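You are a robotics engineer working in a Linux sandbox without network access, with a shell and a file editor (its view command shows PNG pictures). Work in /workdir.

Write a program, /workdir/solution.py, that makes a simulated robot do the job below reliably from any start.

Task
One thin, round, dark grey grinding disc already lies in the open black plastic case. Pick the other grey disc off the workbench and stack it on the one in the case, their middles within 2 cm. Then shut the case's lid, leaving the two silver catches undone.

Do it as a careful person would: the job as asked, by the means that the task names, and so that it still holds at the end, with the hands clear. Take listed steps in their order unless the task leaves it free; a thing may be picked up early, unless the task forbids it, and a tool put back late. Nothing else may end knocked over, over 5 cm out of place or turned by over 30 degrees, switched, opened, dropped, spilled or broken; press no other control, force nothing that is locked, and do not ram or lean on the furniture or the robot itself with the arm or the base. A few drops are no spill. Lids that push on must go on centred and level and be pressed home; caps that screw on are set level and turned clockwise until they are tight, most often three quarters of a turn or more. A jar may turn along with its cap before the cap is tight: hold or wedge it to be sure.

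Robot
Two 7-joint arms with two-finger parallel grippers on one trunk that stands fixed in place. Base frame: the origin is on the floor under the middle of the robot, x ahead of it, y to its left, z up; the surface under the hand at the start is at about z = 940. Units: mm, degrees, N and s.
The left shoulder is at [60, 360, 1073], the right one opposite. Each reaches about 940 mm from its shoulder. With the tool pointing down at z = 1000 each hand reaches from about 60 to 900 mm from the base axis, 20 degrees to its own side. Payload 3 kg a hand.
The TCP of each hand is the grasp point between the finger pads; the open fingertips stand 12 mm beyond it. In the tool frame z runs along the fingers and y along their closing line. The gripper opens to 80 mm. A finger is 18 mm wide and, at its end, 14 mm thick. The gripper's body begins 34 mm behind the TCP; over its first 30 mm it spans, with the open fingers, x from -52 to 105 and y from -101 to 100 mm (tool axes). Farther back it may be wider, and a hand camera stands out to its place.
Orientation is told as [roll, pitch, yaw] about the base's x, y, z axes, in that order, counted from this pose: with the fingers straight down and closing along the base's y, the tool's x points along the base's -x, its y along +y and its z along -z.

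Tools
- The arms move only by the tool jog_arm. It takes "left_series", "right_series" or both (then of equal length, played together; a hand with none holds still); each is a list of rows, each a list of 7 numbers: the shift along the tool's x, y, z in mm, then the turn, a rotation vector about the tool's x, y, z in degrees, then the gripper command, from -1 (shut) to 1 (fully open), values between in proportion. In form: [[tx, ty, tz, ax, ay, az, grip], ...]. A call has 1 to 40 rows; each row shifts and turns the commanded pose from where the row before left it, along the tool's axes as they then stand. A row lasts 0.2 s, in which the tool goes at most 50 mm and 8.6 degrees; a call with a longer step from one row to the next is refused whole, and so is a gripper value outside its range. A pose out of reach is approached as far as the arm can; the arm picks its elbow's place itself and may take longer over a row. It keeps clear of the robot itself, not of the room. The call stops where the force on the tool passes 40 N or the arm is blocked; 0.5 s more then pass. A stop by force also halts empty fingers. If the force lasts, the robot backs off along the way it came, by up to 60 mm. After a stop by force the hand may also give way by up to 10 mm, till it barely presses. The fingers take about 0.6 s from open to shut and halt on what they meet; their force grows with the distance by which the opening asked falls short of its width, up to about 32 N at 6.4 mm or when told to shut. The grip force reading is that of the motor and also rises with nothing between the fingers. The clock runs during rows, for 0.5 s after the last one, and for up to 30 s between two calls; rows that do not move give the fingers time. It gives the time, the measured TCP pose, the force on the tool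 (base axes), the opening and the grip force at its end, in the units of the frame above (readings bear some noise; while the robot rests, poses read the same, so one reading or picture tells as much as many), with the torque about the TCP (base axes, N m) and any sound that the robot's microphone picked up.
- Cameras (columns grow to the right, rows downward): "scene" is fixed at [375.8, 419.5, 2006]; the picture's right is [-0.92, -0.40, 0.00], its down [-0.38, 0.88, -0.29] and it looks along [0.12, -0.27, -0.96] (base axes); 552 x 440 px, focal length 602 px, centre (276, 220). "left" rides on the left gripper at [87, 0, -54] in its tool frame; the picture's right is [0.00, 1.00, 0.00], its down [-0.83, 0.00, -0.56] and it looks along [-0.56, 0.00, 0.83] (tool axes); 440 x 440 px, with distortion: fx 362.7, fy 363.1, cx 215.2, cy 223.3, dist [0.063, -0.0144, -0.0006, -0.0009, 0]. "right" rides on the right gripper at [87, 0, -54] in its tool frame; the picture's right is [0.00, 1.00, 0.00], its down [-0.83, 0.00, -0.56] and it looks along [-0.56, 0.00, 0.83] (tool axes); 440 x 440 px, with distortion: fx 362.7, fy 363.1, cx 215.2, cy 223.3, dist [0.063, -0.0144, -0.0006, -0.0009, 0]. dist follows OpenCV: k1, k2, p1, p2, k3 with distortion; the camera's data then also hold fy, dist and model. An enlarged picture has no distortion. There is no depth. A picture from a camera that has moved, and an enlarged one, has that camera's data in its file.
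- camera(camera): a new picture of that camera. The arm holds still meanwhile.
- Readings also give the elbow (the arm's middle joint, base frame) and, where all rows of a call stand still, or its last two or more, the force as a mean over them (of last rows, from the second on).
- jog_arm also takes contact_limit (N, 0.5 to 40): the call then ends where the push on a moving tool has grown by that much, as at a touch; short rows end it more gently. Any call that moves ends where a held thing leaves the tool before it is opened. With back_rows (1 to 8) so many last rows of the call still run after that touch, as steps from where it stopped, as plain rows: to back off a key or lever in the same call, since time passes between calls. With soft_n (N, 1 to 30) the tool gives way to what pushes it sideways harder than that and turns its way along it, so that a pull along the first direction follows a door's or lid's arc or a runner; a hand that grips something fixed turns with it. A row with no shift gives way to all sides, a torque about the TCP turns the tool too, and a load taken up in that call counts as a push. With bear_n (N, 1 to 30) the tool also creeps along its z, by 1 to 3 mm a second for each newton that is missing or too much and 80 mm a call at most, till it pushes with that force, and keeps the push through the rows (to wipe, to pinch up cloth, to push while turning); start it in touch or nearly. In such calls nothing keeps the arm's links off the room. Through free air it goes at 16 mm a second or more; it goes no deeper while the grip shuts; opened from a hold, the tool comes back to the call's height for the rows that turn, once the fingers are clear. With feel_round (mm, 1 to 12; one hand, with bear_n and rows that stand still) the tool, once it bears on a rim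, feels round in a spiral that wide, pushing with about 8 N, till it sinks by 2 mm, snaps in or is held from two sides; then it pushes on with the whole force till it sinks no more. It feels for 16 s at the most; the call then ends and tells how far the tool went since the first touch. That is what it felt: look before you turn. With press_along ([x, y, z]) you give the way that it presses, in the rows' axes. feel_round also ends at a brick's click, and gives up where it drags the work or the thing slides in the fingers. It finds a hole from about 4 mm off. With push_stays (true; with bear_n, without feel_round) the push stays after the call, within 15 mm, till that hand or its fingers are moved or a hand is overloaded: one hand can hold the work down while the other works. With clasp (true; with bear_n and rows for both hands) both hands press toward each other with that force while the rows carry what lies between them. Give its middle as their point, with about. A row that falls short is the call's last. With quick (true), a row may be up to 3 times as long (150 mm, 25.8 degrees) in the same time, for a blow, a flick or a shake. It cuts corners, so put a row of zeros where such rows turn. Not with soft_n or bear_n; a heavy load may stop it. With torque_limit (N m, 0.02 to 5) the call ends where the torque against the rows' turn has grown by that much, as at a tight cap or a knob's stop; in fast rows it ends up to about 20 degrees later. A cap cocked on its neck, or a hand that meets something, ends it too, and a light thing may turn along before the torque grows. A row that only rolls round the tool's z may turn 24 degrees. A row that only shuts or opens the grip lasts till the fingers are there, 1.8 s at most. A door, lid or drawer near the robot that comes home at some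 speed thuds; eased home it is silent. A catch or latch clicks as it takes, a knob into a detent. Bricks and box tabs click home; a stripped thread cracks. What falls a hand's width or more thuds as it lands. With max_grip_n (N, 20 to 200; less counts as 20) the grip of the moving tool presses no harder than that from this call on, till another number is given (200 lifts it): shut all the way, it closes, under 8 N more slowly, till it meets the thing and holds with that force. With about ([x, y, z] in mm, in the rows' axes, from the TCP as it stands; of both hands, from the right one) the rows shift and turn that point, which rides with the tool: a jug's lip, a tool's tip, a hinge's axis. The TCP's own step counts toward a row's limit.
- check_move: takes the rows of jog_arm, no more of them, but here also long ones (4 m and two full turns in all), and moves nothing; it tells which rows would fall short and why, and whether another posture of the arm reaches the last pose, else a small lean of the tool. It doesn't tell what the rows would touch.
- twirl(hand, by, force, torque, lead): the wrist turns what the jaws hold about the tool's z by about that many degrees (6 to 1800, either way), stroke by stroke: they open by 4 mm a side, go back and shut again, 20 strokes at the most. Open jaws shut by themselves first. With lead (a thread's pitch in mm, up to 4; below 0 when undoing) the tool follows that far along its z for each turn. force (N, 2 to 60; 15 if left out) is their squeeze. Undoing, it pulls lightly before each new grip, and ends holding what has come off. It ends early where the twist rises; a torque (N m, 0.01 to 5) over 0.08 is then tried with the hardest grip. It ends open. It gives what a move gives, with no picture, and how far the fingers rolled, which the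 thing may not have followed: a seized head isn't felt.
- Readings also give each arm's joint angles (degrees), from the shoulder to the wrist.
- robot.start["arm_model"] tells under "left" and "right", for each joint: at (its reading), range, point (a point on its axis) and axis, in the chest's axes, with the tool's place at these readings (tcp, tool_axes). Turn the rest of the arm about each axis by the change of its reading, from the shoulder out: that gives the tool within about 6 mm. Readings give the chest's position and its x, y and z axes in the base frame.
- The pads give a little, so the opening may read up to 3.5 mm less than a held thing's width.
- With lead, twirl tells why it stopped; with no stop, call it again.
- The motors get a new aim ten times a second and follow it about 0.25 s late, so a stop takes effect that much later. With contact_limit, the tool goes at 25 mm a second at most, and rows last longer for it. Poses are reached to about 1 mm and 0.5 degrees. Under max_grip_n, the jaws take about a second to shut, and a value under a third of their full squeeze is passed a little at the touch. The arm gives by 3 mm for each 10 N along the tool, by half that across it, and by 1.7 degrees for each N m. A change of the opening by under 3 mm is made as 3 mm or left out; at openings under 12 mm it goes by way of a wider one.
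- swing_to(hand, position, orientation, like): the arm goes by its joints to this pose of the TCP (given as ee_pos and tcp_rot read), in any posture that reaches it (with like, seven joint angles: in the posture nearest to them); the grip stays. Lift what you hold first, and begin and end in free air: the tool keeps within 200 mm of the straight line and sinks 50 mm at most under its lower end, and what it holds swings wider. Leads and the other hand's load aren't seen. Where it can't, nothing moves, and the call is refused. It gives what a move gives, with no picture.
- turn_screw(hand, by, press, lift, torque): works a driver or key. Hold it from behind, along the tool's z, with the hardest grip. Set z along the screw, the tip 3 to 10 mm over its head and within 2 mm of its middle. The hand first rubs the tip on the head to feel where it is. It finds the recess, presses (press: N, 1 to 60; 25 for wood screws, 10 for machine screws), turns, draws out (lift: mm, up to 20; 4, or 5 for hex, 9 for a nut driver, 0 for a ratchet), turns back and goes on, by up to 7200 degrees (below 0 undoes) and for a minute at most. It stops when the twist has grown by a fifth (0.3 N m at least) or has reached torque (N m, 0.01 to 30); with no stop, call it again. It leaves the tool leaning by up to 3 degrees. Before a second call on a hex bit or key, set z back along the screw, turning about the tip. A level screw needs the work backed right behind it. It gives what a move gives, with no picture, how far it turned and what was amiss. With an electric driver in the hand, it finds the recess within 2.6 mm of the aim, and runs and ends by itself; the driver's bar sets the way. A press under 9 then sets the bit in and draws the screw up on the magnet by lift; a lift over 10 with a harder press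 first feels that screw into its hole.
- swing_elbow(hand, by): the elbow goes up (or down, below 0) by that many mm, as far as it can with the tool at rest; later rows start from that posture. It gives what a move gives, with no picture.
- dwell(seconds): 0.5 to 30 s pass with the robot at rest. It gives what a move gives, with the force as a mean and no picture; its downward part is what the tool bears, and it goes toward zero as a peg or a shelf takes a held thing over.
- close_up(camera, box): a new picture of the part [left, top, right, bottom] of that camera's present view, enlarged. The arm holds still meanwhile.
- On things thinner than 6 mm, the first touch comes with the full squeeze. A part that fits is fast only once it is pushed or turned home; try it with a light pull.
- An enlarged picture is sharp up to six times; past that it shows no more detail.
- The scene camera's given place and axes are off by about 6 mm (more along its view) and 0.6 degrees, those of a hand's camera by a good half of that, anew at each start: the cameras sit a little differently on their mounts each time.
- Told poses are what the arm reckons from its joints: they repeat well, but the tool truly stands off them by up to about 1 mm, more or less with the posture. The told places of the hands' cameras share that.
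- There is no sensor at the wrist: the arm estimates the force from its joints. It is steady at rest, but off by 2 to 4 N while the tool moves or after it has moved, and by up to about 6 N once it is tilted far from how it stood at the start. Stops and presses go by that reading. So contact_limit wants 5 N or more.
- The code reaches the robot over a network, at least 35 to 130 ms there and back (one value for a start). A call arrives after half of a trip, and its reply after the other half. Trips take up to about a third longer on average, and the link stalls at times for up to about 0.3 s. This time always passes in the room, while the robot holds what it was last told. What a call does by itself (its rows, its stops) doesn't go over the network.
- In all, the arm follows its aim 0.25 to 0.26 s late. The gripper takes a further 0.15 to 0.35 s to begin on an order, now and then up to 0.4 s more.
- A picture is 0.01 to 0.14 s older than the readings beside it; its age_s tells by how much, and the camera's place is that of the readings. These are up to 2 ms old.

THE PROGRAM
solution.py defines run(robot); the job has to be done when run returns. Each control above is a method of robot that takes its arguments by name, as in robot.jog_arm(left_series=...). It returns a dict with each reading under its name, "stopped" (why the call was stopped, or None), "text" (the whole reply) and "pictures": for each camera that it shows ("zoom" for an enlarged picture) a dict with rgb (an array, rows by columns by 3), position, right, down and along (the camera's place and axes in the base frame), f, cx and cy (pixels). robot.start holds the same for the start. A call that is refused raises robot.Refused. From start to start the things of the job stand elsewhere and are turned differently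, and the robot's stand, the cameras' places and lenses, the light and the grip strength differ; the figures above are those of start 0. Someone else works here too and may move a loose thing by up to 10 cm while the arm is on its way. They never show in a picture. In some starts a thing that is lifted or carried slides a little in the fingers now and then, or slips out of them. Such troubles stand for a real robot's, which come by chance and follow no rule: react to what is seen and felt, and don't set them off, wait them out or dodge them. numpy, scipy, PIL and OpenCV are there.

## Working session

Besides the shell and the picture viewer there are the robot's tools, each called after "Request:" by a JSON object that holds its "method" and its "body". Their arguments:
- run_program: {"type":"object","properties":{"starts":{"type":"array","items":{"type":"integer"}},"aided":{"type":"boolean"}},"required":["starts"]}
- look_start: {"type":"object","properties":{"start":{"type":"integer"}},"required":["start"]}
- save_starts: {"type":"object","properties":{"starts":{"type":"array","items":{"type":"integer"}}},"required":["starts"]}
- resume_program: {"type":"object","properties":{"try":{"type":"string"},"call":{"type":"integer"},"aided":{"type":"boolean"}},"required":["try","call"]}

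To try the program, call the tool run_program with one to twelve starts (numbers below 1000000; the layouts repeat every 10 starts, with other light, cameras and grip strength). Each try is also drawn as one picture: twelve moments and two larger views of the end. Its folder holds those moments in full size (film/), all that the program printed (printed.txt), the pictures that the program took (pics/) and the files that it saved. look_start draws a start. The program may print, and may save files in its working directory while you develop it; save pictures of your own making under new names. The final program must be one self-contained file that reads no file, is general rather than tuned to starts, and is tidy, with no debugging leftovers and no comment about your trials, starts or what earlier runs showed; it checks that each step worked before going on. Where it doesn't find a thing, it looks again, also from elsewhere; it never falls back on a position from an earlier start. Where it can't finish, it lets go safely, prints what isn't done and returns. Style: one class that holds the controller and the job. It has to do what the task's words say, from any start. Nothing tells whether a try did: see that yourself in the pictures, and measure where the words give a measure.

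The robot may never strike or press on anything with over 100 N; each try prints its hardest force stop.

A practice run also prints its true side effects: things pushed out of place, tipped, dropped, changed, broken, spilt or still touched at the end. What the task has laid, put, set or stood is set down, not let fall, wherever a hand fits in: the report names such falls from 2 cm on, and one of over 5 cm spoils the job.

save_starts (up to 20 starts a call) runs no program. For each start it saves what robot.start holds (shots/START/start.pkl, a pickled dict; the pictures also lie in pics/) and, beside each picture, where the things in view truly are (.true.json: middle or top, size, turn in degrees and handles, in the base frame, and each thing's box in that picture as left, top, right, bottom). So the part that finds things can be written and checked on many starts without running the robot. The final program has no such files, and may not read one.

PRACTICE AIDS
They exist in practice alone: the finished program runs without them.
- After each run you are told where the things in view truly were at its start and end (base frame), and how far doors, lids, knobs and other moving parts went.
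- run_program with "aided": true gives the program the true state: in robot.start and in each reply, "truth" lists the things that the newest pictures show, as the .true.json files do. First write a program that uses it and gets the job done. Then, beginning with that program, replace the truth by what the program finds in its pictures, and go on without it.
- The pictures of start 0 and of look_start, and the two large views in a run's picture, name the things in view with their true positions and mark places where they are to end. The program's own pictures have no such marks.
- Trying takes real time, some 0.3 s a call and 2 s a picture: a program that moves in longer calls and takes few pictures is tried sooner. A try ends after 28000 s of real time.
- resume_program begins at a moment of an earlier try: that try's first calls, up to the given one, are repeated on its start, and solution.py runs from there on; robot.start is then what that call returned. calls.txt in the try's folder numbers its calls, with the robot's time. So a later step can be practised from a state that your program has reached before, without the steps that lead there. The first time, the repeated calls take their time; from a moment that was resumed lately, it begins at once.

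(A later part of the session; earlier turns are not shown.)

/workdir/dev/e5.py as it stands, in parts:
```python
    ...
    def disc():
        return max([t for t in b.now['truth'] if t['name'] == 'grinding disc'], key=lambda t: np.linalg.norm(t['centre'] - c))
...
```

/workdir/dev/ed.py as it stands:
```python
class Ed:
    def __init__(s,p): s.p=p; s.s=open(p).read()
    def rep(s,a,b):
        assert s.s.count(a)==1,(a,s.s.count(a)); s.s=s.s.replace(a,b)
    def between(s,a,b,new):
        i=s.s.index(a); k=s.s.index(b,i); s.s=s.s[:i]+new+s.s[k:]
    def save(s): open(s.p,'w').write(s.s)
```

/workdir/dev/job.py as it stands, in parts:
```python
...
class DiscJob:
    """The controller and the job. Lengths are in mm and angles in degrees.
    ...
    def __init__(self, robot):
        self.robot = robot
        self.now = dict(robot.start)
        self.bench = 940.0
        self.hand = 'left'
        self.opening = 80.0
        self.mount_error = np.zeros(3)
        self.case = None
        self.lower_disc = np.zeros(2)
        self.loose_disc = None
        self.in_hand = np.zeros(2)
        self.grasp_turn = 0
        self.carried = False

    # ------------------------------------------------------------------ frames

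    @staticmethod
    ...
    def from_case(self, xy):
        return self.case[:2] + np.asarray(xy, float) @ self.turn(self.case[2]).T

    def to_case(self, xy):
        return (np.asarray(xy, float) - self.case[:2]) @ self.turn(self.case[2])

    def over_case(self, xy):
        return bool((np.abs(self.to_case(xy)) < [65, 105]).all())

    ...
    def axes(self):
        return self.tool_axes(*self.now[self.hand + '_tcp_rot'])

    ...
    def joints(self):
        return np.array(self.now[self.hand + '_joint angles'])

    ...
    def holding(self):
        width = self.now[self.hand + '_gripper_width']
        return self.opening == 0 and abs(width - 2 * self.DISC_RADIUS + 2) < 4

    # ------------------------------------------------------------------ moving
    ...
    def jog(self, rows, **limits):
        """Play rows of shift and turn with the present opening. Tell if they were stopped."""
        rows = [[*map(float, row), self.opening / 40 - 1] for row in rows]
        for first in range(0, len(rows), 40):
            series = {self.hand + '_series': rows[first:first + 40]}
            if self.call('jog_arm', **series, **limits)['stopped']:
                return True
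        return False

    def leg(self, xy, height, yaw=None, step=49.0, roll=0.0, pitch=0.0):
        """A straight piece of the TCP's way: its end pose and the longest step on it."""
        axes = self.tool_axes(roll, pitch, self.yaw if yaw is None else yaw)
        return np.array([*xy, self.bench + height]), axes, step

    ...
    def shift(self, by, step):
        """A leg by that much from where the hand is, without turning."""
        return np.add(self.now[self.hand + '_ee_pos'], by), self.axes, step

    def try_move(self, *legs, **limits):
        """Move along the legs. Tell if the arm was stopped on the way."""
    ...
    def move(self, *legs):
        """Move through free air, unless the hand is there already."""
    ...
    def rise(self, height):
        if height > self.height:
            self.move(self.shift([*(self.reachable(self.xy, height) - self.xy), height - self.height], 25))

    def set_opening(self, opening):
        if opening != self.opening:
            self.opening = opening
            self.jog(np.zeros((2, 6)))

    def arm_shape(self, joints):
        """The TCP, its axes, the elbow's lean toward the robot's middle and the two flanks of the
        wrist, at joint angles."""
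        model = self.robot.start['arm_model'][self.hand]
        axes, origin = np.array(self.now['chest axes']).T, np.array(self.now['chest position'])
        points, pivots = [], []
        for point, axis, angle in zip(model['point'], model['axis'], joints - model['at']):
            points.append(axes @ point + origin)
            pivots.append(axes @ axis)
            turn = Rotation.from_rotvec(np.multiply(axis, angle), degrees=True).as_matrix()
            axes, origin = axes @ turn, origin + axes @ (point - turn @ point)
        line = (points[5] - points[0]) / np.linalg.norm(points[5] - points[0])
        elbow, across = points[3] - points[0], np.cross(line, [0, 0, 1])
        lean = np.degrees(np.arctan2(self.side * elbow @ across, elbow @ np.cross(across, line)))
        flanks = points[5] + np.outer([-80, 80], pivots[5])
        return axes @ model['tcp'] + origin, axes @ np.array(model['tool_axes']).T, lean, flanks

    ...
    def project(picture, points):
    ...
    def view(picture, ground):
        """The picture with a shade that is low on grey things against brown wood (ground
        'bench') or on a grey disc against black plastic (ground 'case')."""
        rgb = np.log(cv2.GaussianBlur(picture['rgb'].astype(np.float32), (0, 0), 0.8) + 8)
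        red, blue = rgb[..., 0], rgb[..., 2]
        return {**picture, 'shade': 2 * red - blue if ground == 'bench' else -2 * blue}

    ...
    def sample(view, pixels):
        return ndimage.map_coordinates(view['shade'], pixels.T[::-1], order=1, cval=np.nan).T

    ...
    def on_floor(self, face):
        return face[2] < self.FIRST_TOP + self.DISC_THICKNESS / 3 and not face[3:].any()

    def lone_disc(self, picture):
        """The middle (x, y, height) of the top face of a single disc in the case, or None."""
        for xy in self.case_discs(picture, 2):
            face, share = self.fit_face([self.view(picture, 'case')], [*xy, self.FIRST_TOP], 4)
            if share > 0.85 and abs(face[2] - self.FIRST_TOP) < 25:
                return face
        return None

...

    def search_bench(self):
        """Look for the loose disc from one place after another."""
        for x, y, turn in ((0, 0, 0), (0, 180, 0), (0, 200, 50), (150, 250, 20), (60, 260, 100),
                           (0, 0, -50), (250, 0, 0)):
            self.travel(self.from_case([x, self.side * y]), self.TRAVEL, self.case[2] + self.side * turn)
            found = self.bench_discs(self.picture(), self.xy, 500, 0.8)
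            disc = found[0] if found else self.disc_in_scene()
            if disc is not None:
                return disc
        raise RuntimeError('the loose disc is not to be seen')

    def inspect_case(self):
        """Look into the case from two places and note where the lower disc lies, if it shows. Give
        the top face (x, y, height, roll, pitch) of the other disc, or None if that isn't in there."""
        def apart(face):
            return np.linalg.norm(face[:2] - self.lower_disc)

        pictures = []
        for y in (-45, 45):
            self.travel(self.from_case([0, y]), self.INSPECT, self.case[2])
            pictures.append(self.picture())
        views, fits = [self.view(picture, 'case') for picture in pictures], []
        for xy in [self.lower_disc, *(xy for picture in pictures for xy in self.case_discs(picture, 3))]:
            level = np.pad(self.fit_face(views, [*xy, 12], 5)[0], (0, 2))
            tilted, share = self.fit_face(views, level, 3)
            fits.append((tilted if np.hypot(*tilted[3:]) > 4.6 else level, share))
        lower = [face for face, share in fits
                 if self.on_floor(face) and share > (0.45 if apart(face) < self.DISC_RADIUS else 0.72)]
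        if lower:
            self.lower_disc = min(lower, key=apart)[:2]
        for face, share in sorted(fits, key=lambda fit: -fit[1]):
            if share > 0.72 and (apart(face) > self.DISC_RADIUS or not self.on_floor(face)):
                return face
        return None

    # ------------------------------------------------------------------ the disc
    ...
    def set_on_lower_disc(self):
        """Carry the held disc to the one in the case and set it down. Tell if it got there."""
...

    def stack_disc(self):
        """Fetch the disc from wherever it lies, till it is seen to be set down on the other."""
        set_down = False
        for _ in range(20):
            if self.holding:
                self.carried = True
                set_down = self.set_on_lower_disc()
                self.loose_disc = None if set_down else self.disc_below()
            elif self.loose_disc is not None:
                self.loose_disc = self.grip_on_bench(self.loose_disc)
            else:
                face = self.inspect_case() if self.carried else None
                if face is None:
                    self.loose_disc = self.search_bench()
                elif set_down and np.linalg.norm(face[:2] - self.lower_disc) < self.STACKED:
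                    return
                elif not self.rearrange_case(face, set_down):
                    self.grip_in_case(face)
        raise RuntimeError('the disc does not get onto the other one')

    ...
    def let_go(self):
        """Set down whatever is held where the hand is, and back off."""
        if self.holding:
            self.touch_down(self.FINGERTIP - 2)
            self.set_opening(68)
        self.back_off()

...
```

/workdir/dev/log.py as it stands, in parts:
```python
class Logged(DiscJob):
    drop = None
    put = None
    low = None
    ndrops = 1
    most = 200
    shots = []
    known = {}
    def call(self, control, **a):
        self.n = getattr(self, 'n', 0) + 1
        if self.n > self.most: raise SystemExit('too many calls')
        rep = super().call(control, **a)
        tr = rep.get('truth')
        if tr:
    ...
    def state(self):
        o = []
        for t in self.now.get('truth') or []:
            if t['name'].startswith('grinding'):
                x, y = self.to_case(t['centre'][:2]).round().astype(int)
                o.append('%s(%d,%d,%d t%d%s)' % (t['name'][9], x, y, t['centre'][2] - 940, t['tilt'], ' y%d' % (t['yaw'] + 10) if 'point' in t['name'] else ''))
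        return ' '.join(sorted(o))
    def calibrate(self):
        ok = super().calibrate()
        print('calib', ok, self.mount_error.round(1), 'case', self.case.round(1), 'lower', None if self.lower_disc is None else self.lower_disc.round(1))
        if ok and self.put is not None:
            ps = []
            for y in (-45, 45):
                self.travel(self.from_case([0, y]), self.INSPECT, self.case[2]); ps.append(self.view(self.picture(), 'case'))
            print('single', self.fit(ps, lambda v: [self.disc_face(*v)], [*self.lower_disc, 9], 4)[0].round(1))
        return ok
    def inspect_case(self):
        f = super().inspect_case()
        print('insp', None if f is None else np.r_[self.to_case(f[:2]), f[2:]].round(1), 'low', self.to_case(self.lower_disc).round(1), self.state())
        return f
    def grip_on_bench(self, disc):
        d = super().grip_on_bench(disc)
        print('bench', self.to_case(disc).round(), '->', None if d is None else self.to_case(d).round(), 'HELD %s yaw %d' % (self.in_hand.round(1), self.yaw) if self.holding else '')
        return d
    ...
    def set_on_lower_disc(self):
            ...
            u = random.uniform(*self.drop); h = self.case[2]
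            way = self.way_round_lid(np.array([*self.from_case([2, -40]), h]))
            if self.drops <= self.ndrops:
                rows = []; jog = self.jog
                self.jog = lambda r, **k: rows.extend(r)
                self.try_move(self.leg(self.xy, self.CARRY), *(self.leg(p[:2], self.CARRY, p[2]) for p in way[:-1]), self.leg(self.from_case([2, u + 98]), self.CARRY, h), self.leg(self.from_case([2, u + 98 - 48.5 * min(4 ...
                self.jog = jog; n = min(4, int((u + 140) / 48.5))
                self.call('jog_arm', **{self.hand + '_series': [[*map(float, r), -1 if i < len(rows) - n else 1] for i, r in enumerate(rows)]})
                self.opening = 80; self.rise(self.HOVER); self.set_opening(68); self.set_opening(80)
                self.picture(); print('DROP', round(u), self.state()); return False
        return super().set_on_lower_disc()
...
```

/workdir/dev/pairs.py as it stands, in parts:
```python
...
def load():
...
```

```bash
cd /workdir && cp dev/job.py dev/job_v2.py && python - <<'E'
import sys; sys.path.insert(0,'dev')
from ed import Ed
e=Ed('dev/job.py')
e.rep("""        self.opening = 80.0
        self.mount_error""","""        self.openings = {'left': 80, 'right': 80}
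        self.mount_error""")
e.rep("""        self.carried = False

""","""        self.carried = False
        self.upside_down = False

""")
e.rep("""        return self.opening == 0 and abs(width - 2 * self.DISC_RADIUS + 2) < 4
""","""        return self.openings[self.hand] == 0 and abs(width - 2 * self.DISC_RADIUS + 2) < 4
""")
e.rep("""self.opening / 40 - 1] for row""","""self.openings[self.hand] / 40 - 1] for row""")
e.rep("""        if opening != self.opening:
            self.opening = opening
            self.jog(np.zeros((2, 6)))
""","""        if opening != self.openings[self.hand]:
            self.openings[self.hand] = opening
            self.jog(np.zeros((2, 6)))

    def change_hands(self):
        self.hand = 'right' if self.hand == 'left' else 'left'

    def park(self):
        \"\"\"Take the hand out of the other one's way.\"\"\"
        self.move(self.leg(self.xy, self.TRAVEL + 50, self.yaw) if self.height < self.TRAVEL - 5 else self.shift(-60 * self.axes[:, 2], 25),
                  self.leg(self.from_case([-40, self.side * 280]), self.TRAVEL + 50, self.case[2]))
""")
e.rep("""            if share > 0.72 and (apart(face) > self.DISC_RADIUS or not self.on_floor(face)):
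                return face
""","""            if share > 0.72 and (apart(face) > self.DISC_RADIUS or not self.on_floor(face)):
                self.upside_down = not any(self.shows_hole(view, face) for view in views)
                return face
""")
e.rep("""    def lone_disc(self, picture):""","""    def shows_hole(self, view, face):
        \"\"\"Tell if a face has the dark hole in its middle that only a disc's upper side has.\"\"\"
        middle = np.mgrid[-6:6:25j, -6:6:25j, 0:1].reshape(3, -1).T + face[:3] + [0, 0, self.bench]
        shade = self.sample(view, self.project(view, middle))
        return shade.max() - np.median(shade) > 0.4

    def lone_disc(self, picture):""")
e.rep("""    def stack_disc(self):""","""    def turn_over(self):
        \"\"\"Turn the held disc over by passing it to the other hand, fingertips to fingertips above
        the case, and set it down with that hand. Tell if it got onto the lower disc.\"\"\"
        giver, place = self.hand, self.from_case([-20, -40 * self.side])
        self.rise(self.TRAVEL)
        self.move(self.leg(place, self.TRAVEL, self.case[2], roll=-90 * self.side))
        meeting, _, _ = self.shift(self.axes[:, 2] * (2 * self.FINGERTIP - self.DISC_THICKNESS - 1.5), 0)
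        facing = self.axes[:, [1, 0, 2]] * [self.side, self.side, -1]
        self.change_hands()
        self.park()
        self.move((meeting - 60 * facing[:, 2], facing, 49))
        if not self.try_move((meeting, facing, 5), contact_limit=10):
            self.set_opening(0)
        if self.holding:
            self.change_hands()
        self.set_opening(80)
        self.park()
        self.change_hands()
        self.move(self.leg(place, self.TRAVEL, self.case[2]))
        arrived = self.set_on_lower_disc()
        if self.hand != giver:
            self.park()
            self.change_hands()
        return arrived

    def stack_disc(self):""")
e.rep("""                set_down = self.set_on_lower_disc()
""","""                set_down = self.turn_over() if self.upside_down else self.set_on_lower_disc()
                self.upside_down = False
""")
e.rep("""                elif set_down and np.linalg.norm(face[:2] - self.lower_disc) < self.STACKED:
""","""                elif set_down and np.linalg.norm(face[:2] - self.lower_disc) < self.STACKED \\
                        and not self.upside_down:
""")
e.save()
e=Ed('dev/log.py')
e.rep("self.opening = 80; self.rise","self.openings[self.hand] = 80; self.rise")
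e.rep("    low = None\n","    low = None\n    flip = False\n")
e.rep("""            print('single',""","""            print('single',""")
e.rep("""'low', self.to_case(self.lower_disc).round(1), self.state())""","""'low', self.to_case(self.lower_disc).round(1), 'UPSIDE' if self.upside_down else '', self.state())""")
e.rep("""        print('bench', self""","""        if self.holding and self.flip: self.flip, self.upside_down = False, True
        print('bench', self""")
e.rep("""    def search_bench(self):""","""    def change_hands(self):
        print('  hand', self.hand, self.now['clock'], self.to_case(self.xy).round(), round(self.height), self.now[self.hand + '_gripper_width'], self.joints.round(), np.round(self.now[self.hand + '_ft_force']), np.round(self.now[self.hand + '_elbow'])); super().change_hands()
    def search_bench(self):""")
e.save()
E
sed -i "s/def test/def test/" dev/log.py
cat dev/job.py dev/log.py | sed 's/^    flip = False/    flip = True/' > solution.py
cat > dev/t15.py <<'E'
import sys,pickle,glob,numpy as np
sys.path.insert(0,'dev')
from job import DiscJob
J=DiscJob.__new__(DiscJob); J.bench=940.
up,dn=[],[]
for f in sorted(glob.glob('runs/0[12][0-9]_*/shots.pkl')+glob.glob('runs/03*/shots.pkl')):
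    try: sh=pickle.load(open(f,'rb'))
    except Exception: continue
    for i,s in enumerate(sh):
        if s['cam']!='left' or not s['truth'] or s['case'] is None: continue
        p=s['pic']
        if abs(p['position'][2]-1163)>8: continue
        J.case=s['case']
        ds=[t for t in s['truth'] if t['name']=='grinding disc' and J.over_case(t['centre'][:2]) and t['centre'][2]>948.5]
        if not ds or not J.over_case(p['position'][:2]+[87,0]): continue
        t=ds[0]
        pic={**p,'position':p['position']-s['axes']@s['err']}
        v=J.view(pic,'case')
        face=np.array([*t['centre'][:2],t['centre'][2]-940+2.5])
        m=np.mgrid[-6:6:25j,-6:6:25j,0:1].reshape(3,-1).T+face+[0,0,940]
        sd=J.sample(v,J.project(v,m))
        (dn if t['tilt']>90 else up).append((round(float(sd.max()-np.median(sd)),2),f[5:17],i))
up.sort(); dn.sort()
print(len(up),up[:8],up[len(up)//2],up[-1]); print(len(dn),dn)
E
python dev/t15.py
```

```text
Traceback (most recent call last):
  File "/workdir/dev/t15.py", line 10, in <module>
    if s['cam']!='left' or not s['truth'] or s['case'] is None: continue
                                             ~^^^^^^^^
KeyError: 'case'
```

Request:
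{"method": "run_program", "body": {"starts": [188], "aided": true}}

```text
start 188: the program crashed; ended at 340 s after 200 calls; force stops 0; side effects: grinding disc tipped; grinding disc was dropped, not set down; picture: runs/031_start188/film.png
truly, at the start (base frame, mm): grinding disc middle [705.0, 423.0, 942.0], turned -4.0 degrees; grinding disc middle [445.0, 95.0, 946.0], turned 180.0 degrees; bit case lid middle [549.0, 117.0, 1054.0], turned to 110.0 degrees (shut 0.0, open 110.0); right catch of the bit case middle [358.0, 48.0, 970.0], turned to 70.0 degrees (shut 0.0, open 70.0); bit case middle [450.0, 135.0, 967.0], turned -100.0 degrees; brown paper middle [362.0, -80.0, 941.0], its own corners [[396.0, 23.0, 940.0], [311.0, 16.0, 940.0], [328.0, -183.0, 940.0], [413.0, -176.0, 940.0]], 100% lying open; grinding point middle [454.0, 165.0, 951.0], turned -10.0 degrees; grinding point middle [459.0, 194.0, 951.0], turned -10.0 degrees; left catch of the bit case middle [394.0, 248.0, 970.0], turned to 70.0 degrees (shut 0.0, open 70.0); rag middle [521.0, -297.0, 954.0], its own corners [[530.0, -276.0, 941.0], [439.0, -247.0, 941.0], [527.0, -404.0, 941.0], [650.0, -310.0, 941.0]], 27% lying open
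truly, at the end (base frame, mm): grinding disc middle [456.0, 117.0, 951.0], turned -50.0 degrees; grinding disc middle [445.0, 95.0, 946.0], turned 179.0 degrees; bit case lid middle [549.0, 117.0, 1054.0], turned to 110.0 degrees (shut 0.0, open 110.0); bit case middle [450.0, 135.0, 967.0], turned -100.0 degrees; grinding point middle [454.0, 165.0, 951.0], turned -10.0 degrees; grinding point middle [459.0, 194.0, 951.0], turned -10.0 degrees; right catch of the bit case middle [358.0, 48.0, 970.0], turned to 70.0 degrees (shut 0.0, open 70.0); left catch of the bit case middle [394.0, 248.0, 970.0], turned to 70.0 degrees (shut 0.0, open 70.0); brown paper middle [362.0, -80.0, 941.0], its own corners [[396.0, 23.0, 940.0], [311.0, 16.0, 940.0], [328.0, -183.0, 940.0], [413.0, -176.0, 940.0]], 100% lying open; rag middle [521.0, -297.0, 954.0], its own corners [[530.0, -276.0, 941.0], [439.0, -247.0, 941.0], [527.0, -404.0, 941.0], [650.0, -310.0, 941.0]], 27% lying open
truly, parts that move: bit case lid turns from 0 (shut) to 110 (open) degrees: 110 at the start, 110 to 110 on the way, 110 at the end; right catch of the bit case turns from 0 (shut) to 70 (open) degrees: 70 at the start, 70 to 70 on the way, 70 at the end; left catch of the bit case turns from 0 (shut) to 70 (open) degrees: 70 at the start, 70 to 70 on the way, 70 at the end; radio volume knob turns from 0 (shut) to 270 (open) degrees: 0 at the start, 0 to 0 on the way, 0 at the end; radio tuning knob turns from 0 (shut) to 270 (open) degrees: 0 at the start, 0 to 0 on the way, 0 at the end
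 94.  143. 1315.]
  hand right 118.3 [ -41. -278.] 300 80.1 [ 21. -33.  11. 125.   6.  88.  41.] [-0.  0. -0.] [ -41. -381. 1383.]
insp [  6.  -40.6  13.5   0.    0. ] low [  2.6 -39.6] UPSIDE d(0,-38,6 t0) d(4,-40,11 t180) p(-3,32,11 t0 y0) p(-3,62,11 t0 y0)
incase True 22.9 58.1
  hand left 144.8 [-20. -40.] 250 58.1 [-22. -22.  26. 145.  94. 101. -36.] [ 1. -2. -7.] [  28.  308. 1394.]
  hand right 155.8 [-21. -59.] 250 58.1 [136. -69. -79. 148.  -6. -26. -62.] [-3. -1.  2.] [ 325. -502. 1201.]
  hand left 161.7 [-42. 280.] 300 80.1 [-42. -32.  25. 121.  13.  88. -31.] [ 0.  1. -1.] [   8.  265. 1381.]
  t 165.5 at [-20. -41.] 250.8  the held thing left the tool; the comma
SHORT goal [-20. -40.] 250 at [-20. -41.] 251 [ 7. -8. -3.] [ 23.  -3.  29. 106.  -1.  66.  54.] clock: 165.5 left_ee_pos: [458.0, 415.9, 1240.0] left_tcp_rot: [0.0, 0.1, -9.8] left_ft_force: [0.6, 0.6, 0.1] left_wrist_torque: [-0.19, 0.17, -0.04] left_gripper_width: 80.1 left_gripper_force: 0.1 left_joint angles: [-42.3, -31.7, 25.4, 121.3, 13.1, 88.0, -30.6] left_elbow: [7.9, 264.9, 1381.1] r
Trying again: the arm does not get to where it has to go.
insp [  0.6 -19.3  22.    0.    0. ] low [  2.6 -39.6] UPSIDE d(2,-45,6 t0) d(9,-22,11 t180) p(-1,25,11 t0 y0) p(0,55,11 t0 y0)
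incase False 114.6 80.1
insp [  1.1 -19.4  21.3   0.    0. ] low [  2.6 -39.6] UPSIDE d(2,-45,6 t0) d(9,-22,11 t180) p(-1,25,11 t0 y0) p(0,55,11 t0 y0)
incase False 114.7 80.1
insp [  0.6 -19.3  21.9   0.    0. ] low [  2.6 -39.6] UPSIDE d(2,-45,6 t0) d(9,-22,11 t180) p(-1,25,11 t0 y0) p(0,55,11 t0 y0)
incase False 115.0 80.1
insp [  0.9 -19.3  21.7   0.    0. ] low [  2.6 -39.6] UPSIDE d(2,-45,6 t0) d(9,-22,11 t180) p(-1,25,11 t0 y0) p(0,55,11 t0 y0)
incase False 114.2 80.1
insp [  0.7 -19.3  21.9   0.    0. ] low [  2.6 -39.6] UPSIDE d(2,-45,6 t0) d(9,-22,11 t180) p(-1,25,11 t0 y0) p(0,55,11 t0 y0)
incase False 114.7 79.6
insp [  0.6 -19.6  21.4   0.    0. ] low [  2.6 -39.6] UPSIDE d(2,-45,6 t0) d(9,-22,11 t180) p(-1,25,11 t0 y0) p(0,55,11 t0 y0)
incase False 114.9 80.1
insp [  0.8 -19.6  21.4   0.    0. ] low [  2.6 -39.6] UPSIDE d(2,-45,6 t0) d(9,-22,11 t180) p(-1,25,11 t0 y0) p(0,55,11 t0 y0)
incase False 114.7 80.1
insp [  0.7 -19.3  21.8   0.    0. ] low [  2.6 -39.6] UPSIDE d(2,-45,6 t0) d(9,-22,11 t180) p(-1,25,11 t0 y0) p(0,55,11 t0 y0)
incase False 114.7 79.4
insp [  0.7 -19.4  21.5   0.    0. ] low [  2.6 -39.6] UPSIDE d(2,-45,6 t0) d(9,-22,11 t180) p(-1,25,11 t0 y0) p(0,55,11 t0 y0)
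too many calls
```

```bash
cd /workdir && head -14 runs/031_start188/printed.txt | cut -c1-200; sed -n 24,75p runs/031_start188/calls.txt | tr '\n' ';'; sed -i "s/or s\['case'\] is None/or s.get('case') is None/" dev/t15.py; python dev/t15.py
```

```text
calib True [-5.5 -1.4  5.4] case [451.7 132.7  -9.9] lower [446.8  93.9]
bench [198. 327.] -> [201. 329.] HELD [-0.9  0.6] yaw -9
  t 40.0 at [202. 327.] 98.0  the held thing left the tool; the comma
SHORT goal [202. 328.] 250 at [202. 327.] 98 [ -0.  -0. -10.] [-127.  -51.  100.   94.   51.   80.  -44.] clock: 40.0 left_ee_pos: [707.0, 420.4, 1038.0] left_tcp_rot: [-0.1, -0.1, -10.1] left_ft_forc
Trying again: the arm does not get to where it has to go.
insp None low [  2.6 -39.6] UPSIDE d(0,-38,6 t0) d(201,328,2 t0) p(-3,32,11 t0 y0) p(-3,62,11 t0 y0)
search d(0,-38,6 t0) d(201,328,2 t0) p(-3,32,11 t0 y0) p(-3,62,11 t0 y0)
bench [200. 325.] -> [203. 327.] HELD [-1.3  0.7] yaw -10
  hand left 83.5 [-19. -40.] 251 58.1 [-54. -36.  53. 146. 105. 119. -32.] [ 1.  0. -8.] [  30.  205. 1359.]
  hand right 94.7 [-20. -60.] 251 58.1 [136. -66. -81. 147. -13. -27. -53.] [-3. -2.  3.] [ 321. -500. 1212.]
  hand left 99.5 [-40. 280.] 299 80.1 [-83. -51.  46. 119.  35. 100. -52.] [-1. -1. -2.] [  94.  143. 1315.]
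  hand right 118.3 [ -41. -278.] 300 80.1 [ 21. -33.  11. 125.   6.  88.  41.] [-0.  0. -0.] [ -41. -381. 1383.]
insp [  6.  -40.6  13.5   0.    0. ] low [  2.6 -39.6] UPSIDE d(0,-38,6 t0) d(4,-40,11 t180) p(-3,32,11 t0 y0) p(-3,62,11 t0 y0)
incase True 22.9 58.1
24 36.4 s jog_arm;25 38.3 s jog_arm;26 38.4 s camera;27 40.0 s jog_arm;28 41.1 s jog_arm;29 42.7 s jog_arm;30 44.7 s jog_arm;31 47.7 s jog_arm;32 48.5 s jog_arm;33 48.7 s camera;34 51.0 s jog_arm;35 52.6 s jog_arm;36 52.8 s camera;37 54.2 s jog_arm;38 54.4 s camera;39 57.5 s jog_arm;40 57.6 s camera;41 58.1 s camera;42 58.7 s close_up;43 60.0 s swing_to;44 63.1 s jog_arm;45 65.2 s swing_to;46 67.2 s jog_arm;47 67.3 s camera;48 69.5 s jog_arm;49 69.6 s camera;50 71.5 s jog_arm;51 75.0 s jog_arm;52 77.1 s jog_arm;53 77.3 s camera;54 80.0 s jog_arm;55 83.5 s jog_arm;56 85.9 s jog_arm;57 89.5 s jog_arm;58 92.7 s jog_arm;59 94.7 s jog_arm;60 96.1 s jog_arm;61 99.5 s jog_arm;62 103.6 s jog_arm;63 107.6 s jog_arm;64 110.0 s jog_arm;65 110.8 s jog_arm;66 112.2 s jog_arm;67 113.7 s jog_arm;68 115.1 s jog_arm;69 118.3 s jog_arm;70 119.1 s jog_arm;71 122.7 s jog_arm;72 124.9 s jog_arm;73 125.1 s camera;74 126.5 s jog_arm;75 126.7 s camera;142 [(1.45, '030_start181', 10), (1.47, '030_start181', 12), (1.47, '030_start181', 13), (1.48, '030_start181', 11), (1.54, '030_start181', 14), (1.56, '030_start181', 16), (1.58, '014_start123', 9), (1.61, '029_start176', 12)] (2.27, '019_start140', 20) (4.14, '029_start177', 11)
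8 [(0.07, '019_start142', 26), (0.07, '019_start149', 21), (0.08, '019_start142', 25), (0.08, '019_start149', 19), (0.08, '019_start149', 22), (0.09, '031_start188', 18), (0.1, '019_start149', 20), (0.1, '031_start188', 19)]
```

View /workdir/runs/031_start188/film.png

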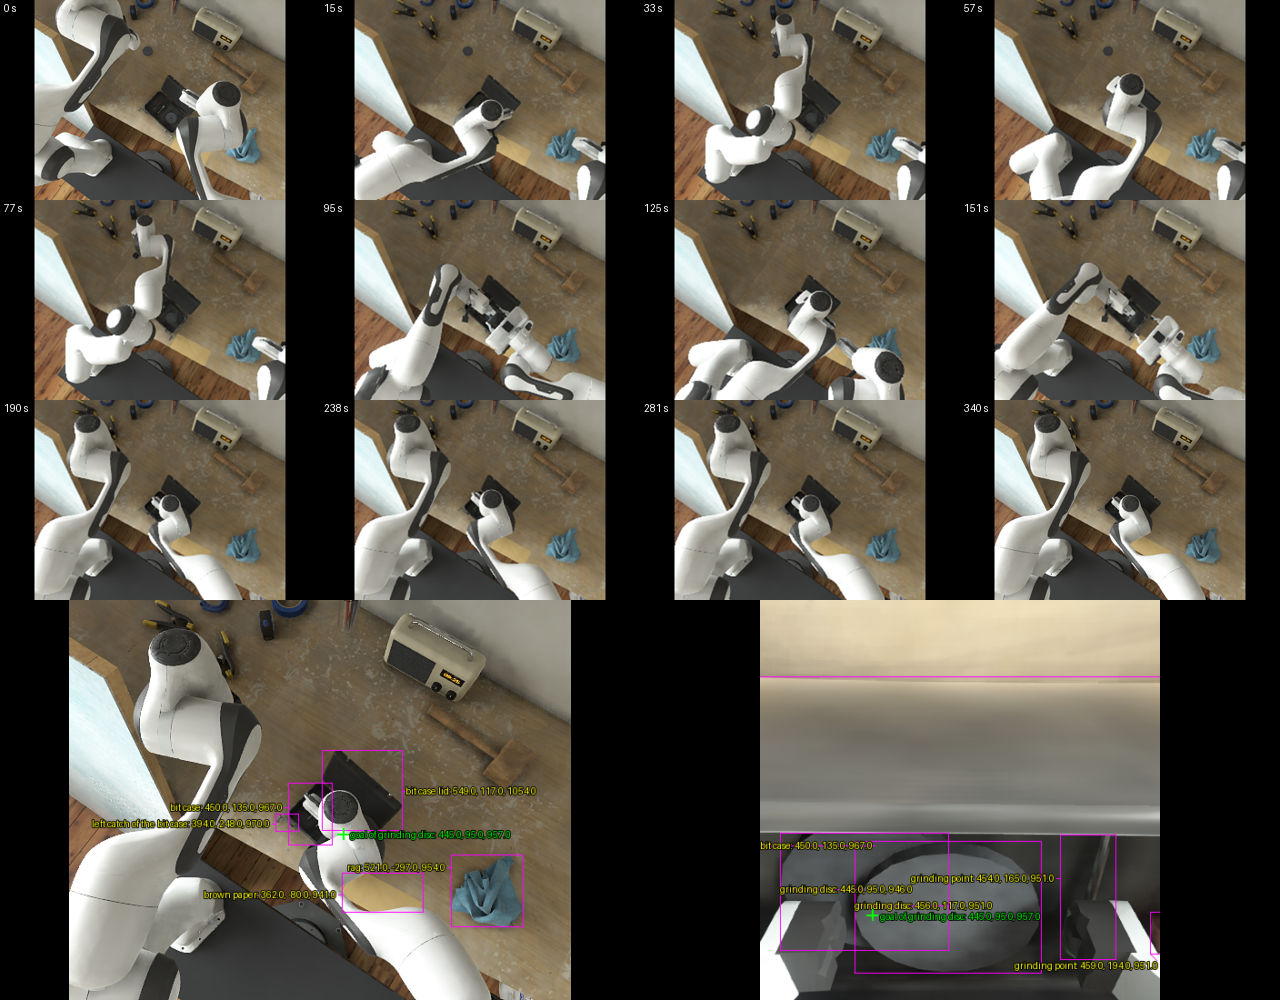

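```bash
cd /workdir && python - <<'E'
import sys; sys.path.insert(0,'dev')
from ed import Ed
e=Ed('dev/job.py')
e.between("    def park(self):","    def arm_shape","""    def park(self):
        \"\"\"Take the empty hand back and out of the other one's way.\"\"\"
        self.move(self.shift(-60 * self.axes[:, 2], 25),
                  self.leg(self.from_case([-40, self.side * 280]), self.TRAVEL + 50, self.case[2]))

""")
e.between("    def turn_over(self):","    def stack_disc","""    def pass_disc(self):
        \"\"\"Let the other hand take the disc, fingertips to fingertips. Park the hand that is then
        empty, and go on with the one that has the disc.\"\"\"
        overlap = self.DISC_THICKNESS + 1.5
        meeting = self.now[self.hand + '_ee_pos'] + self.axes[:, 2] * (2 * self.FINGERTIP - overlap)
        facing = self.axes[:, [1, 0, 2]] * [self.side, self.side, -1]
        self.change_hands()
        self.move((meeting - 60 * facing[:, 2], facing, 30))
        if not self.try_move((meeting, facing, 5), contact_limit=10):
            self.set_opening(0)
        if self.holding:
            self.change_hands()
        self.set_opening(80)
        self.park()
        self.change_hands()

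    def turn_over(self):
        \"\"\"Turn the held disc over by passing it to the other hand above the case, and set it down
        with that hand. Tell if it got onto the lower disc.\"\"\"
        giver, place = self.hand, self.from_case([-20, -40 * self.side])
        above = self.leg(place, self.TRAVEL, self.case[2])
        level = self.leg(place, self.TRAVEL, self.case[2], roll=-90 * self.side)
        try:
            if not self.try_move(self.leg(self.xy, self.HOVER, self.case[2], 25), above, level):
                self.pass_disc()
            self.try_move(above)
            return self.holding and self.set_on_lower_disc()
        finally:
            self.set_opening(80)
            if self.hand != giver:
                self.park()
                self.change_hands()

""")
e.rep("""                self.upside_down = False
            elif""","""            elif""")
e.rep("""        pictures = []
        for y in (-45, 45):""","""        pictures, self.upside_down = [], False
        for y in (-45, 45):""")
e.rep("shade.max() - np.median(shade) > 0.4","shade.max() - np.median(shade) > 0.6")
e.save()
e=Ed('dev/log.py')
e.rep("""        if self.holding and self.flip: self.flip, self.upside_down = False, True
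""","")
e.rep("""        f = super().inspect_case()
""","""        f = super().inspect_case()
        if f is not None and self.flip: self.flip, self.upside_down = False, True
""")
e.rep("most = 200","most = 260")
e.save()
E
grep -n "def stack_disc" -A24 dev/job.py
```

```text
719:    def stack_disc(self):
720-        """Fetch the disc from wherever it lies, till it is seen to be set down on the other."""
721-        set_down = False
722-        for _ in range(20):
723-            if self.holding:
724-                self.carried = True
725-                set_down = self.turn_over() if self.upside_down else self.set_on_lower_disc()
726-                self.upside_down = False
727-                self.loose_disc = None if set_down else self.disc_below()
728-            elif self.loose_disc is not None:
729-                self.loose_disc = self.grip_on_bench(self.loose_disc)
730-            else:
731-                face = self.inspect_case() if self.carried else None
732-                if face is None:
733-                    self.loose_disc = self.search_bench()
734-                elif set_down and np.linalg.norm(face[:2] - self.lower_disc) < self.STACKED \
735-                        and not self.upside_down:
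736-                    return
737-                elif not self.rearrange_case(face, set_down):
738-                    self.grip_in_case(face)
739-        raise RuntimeError('the disc does not get onto the other one')
740-
741-    # ------------------------------------------------------------------ the lid
742-
743-    def lid_leg(self, angle, step):Traceback (most recent call last):
  File "<stdin>", line 44, in <module>
  File "/workdir/dev/ed.py", line 4, in rep
    assert s.s.count(a)==1,(a,s.s.count(a)); s.s=s.s.replace(a,b)
           ^^^^^^^^^^^^^^^
AssertionError: ('                self.upside_down = False\n            elif', 0)
```

```bash
cd /workdir && python - <<'E'
import sys; sys.path.insert(0,'dev')
from ed import Ed
e=Ed('dev/job.py')
e.between("    def park(self):","    def arm_shape","""    def park(self):
        \"\"\"Take the empty hand back and out of the other one's way.\"\"\"
        self.move(self.shift(-60 * self.axes[:, 2], 25),
                  self.leg(self.from_case([-40, self.side * 280]), self.TRAVEL + 50, self.case[2]))

""")
e.between("    def turn_over(self):","    def stack_disc","""    def pass_disc(self):
        \"\"\"Let the other hand take the disc, fingertips to fingertips. Park the hand that is then
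        empty, and go on with the one that has the disc.\"\"\"
        overlap = self.DISC_THICKNESS + 1.5
        meeting = self.now[self.hand + '_ee_pos'] + self.axes[:, 2] * (2 * self.FINGERTIP - overlap)
        facing = self.axes[:, [1, 0, 2]] * [self.side, self.side, -1]
        self.change_hands()
        self.move((meeting - 60 * facing[:, 2], facing, 30))
        if not self.try_move((meeting, facing, 5), contact_limit=10):
            self.set_opening(0)
        if self.holding:
            self.change_hands()
        self.set_opening(80)
        self.park()
        self.change_hands()

    def turn_over(self):
        \"\"\"Turn the held disc over by passing it to the other hand above the case, and set it down
        with that hand. Tell if it got onto the lower disc.\"\"\"
        giver, self.upside_down = self.hand, False
        place = self.from_case([-20, -40 * self.side])
        above = self.leg(place, self.TRAVEL, self.case[2], 30)
        level = self.leg(place, self.TRAVEL, self.case[2], roll=-90 * self.side)
        try:
            if not self.try_move(self.leg(self.xy, self.HOVER, self.case[2], 25), above, level):
                self.pass_disc()
            self.try_move(above)
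            return self.holding and self.set_on_lower_disc()
        finally:
            self.let_go()
            if self.hand != giver:
                self.park()
                self.change_hands()

""")
e.rep("""                self.upside_down = False
                self.loose_disc""","""                self.loose_disc""")
e.rep("""        pictures = []
        for y in (-45, 45):""","""        pictures, self.upside_down = [], False
        for y in (-45, 45):""")
e.rep("shade.max() - np.median(shade) > 0.4","shade.max() - np.median(shade) > 0.6")
e.save()
e=Ed('dev/log.py')
e.rep("""        if self.holding and self.flip: self.flip, self.upside_down = False, True
""","")
e.rep("""        f = super().inspect_case()
""","""        f = super().inspect_case()
        if f is not None and self.flip: self.flip, self.upside_down = False, True
""")
e.rep("most = 200","most = 220")
e.rep(", np.round(self.now[self.hand + '_ft_force']), np.round(self.now[self.hand + '_elbow']))",")")
e.save()
E
cat dev/job.py dev/log.py | sed 's/^    flip = False/    flip = True/' > solution.py
```

```text
(no output)
```

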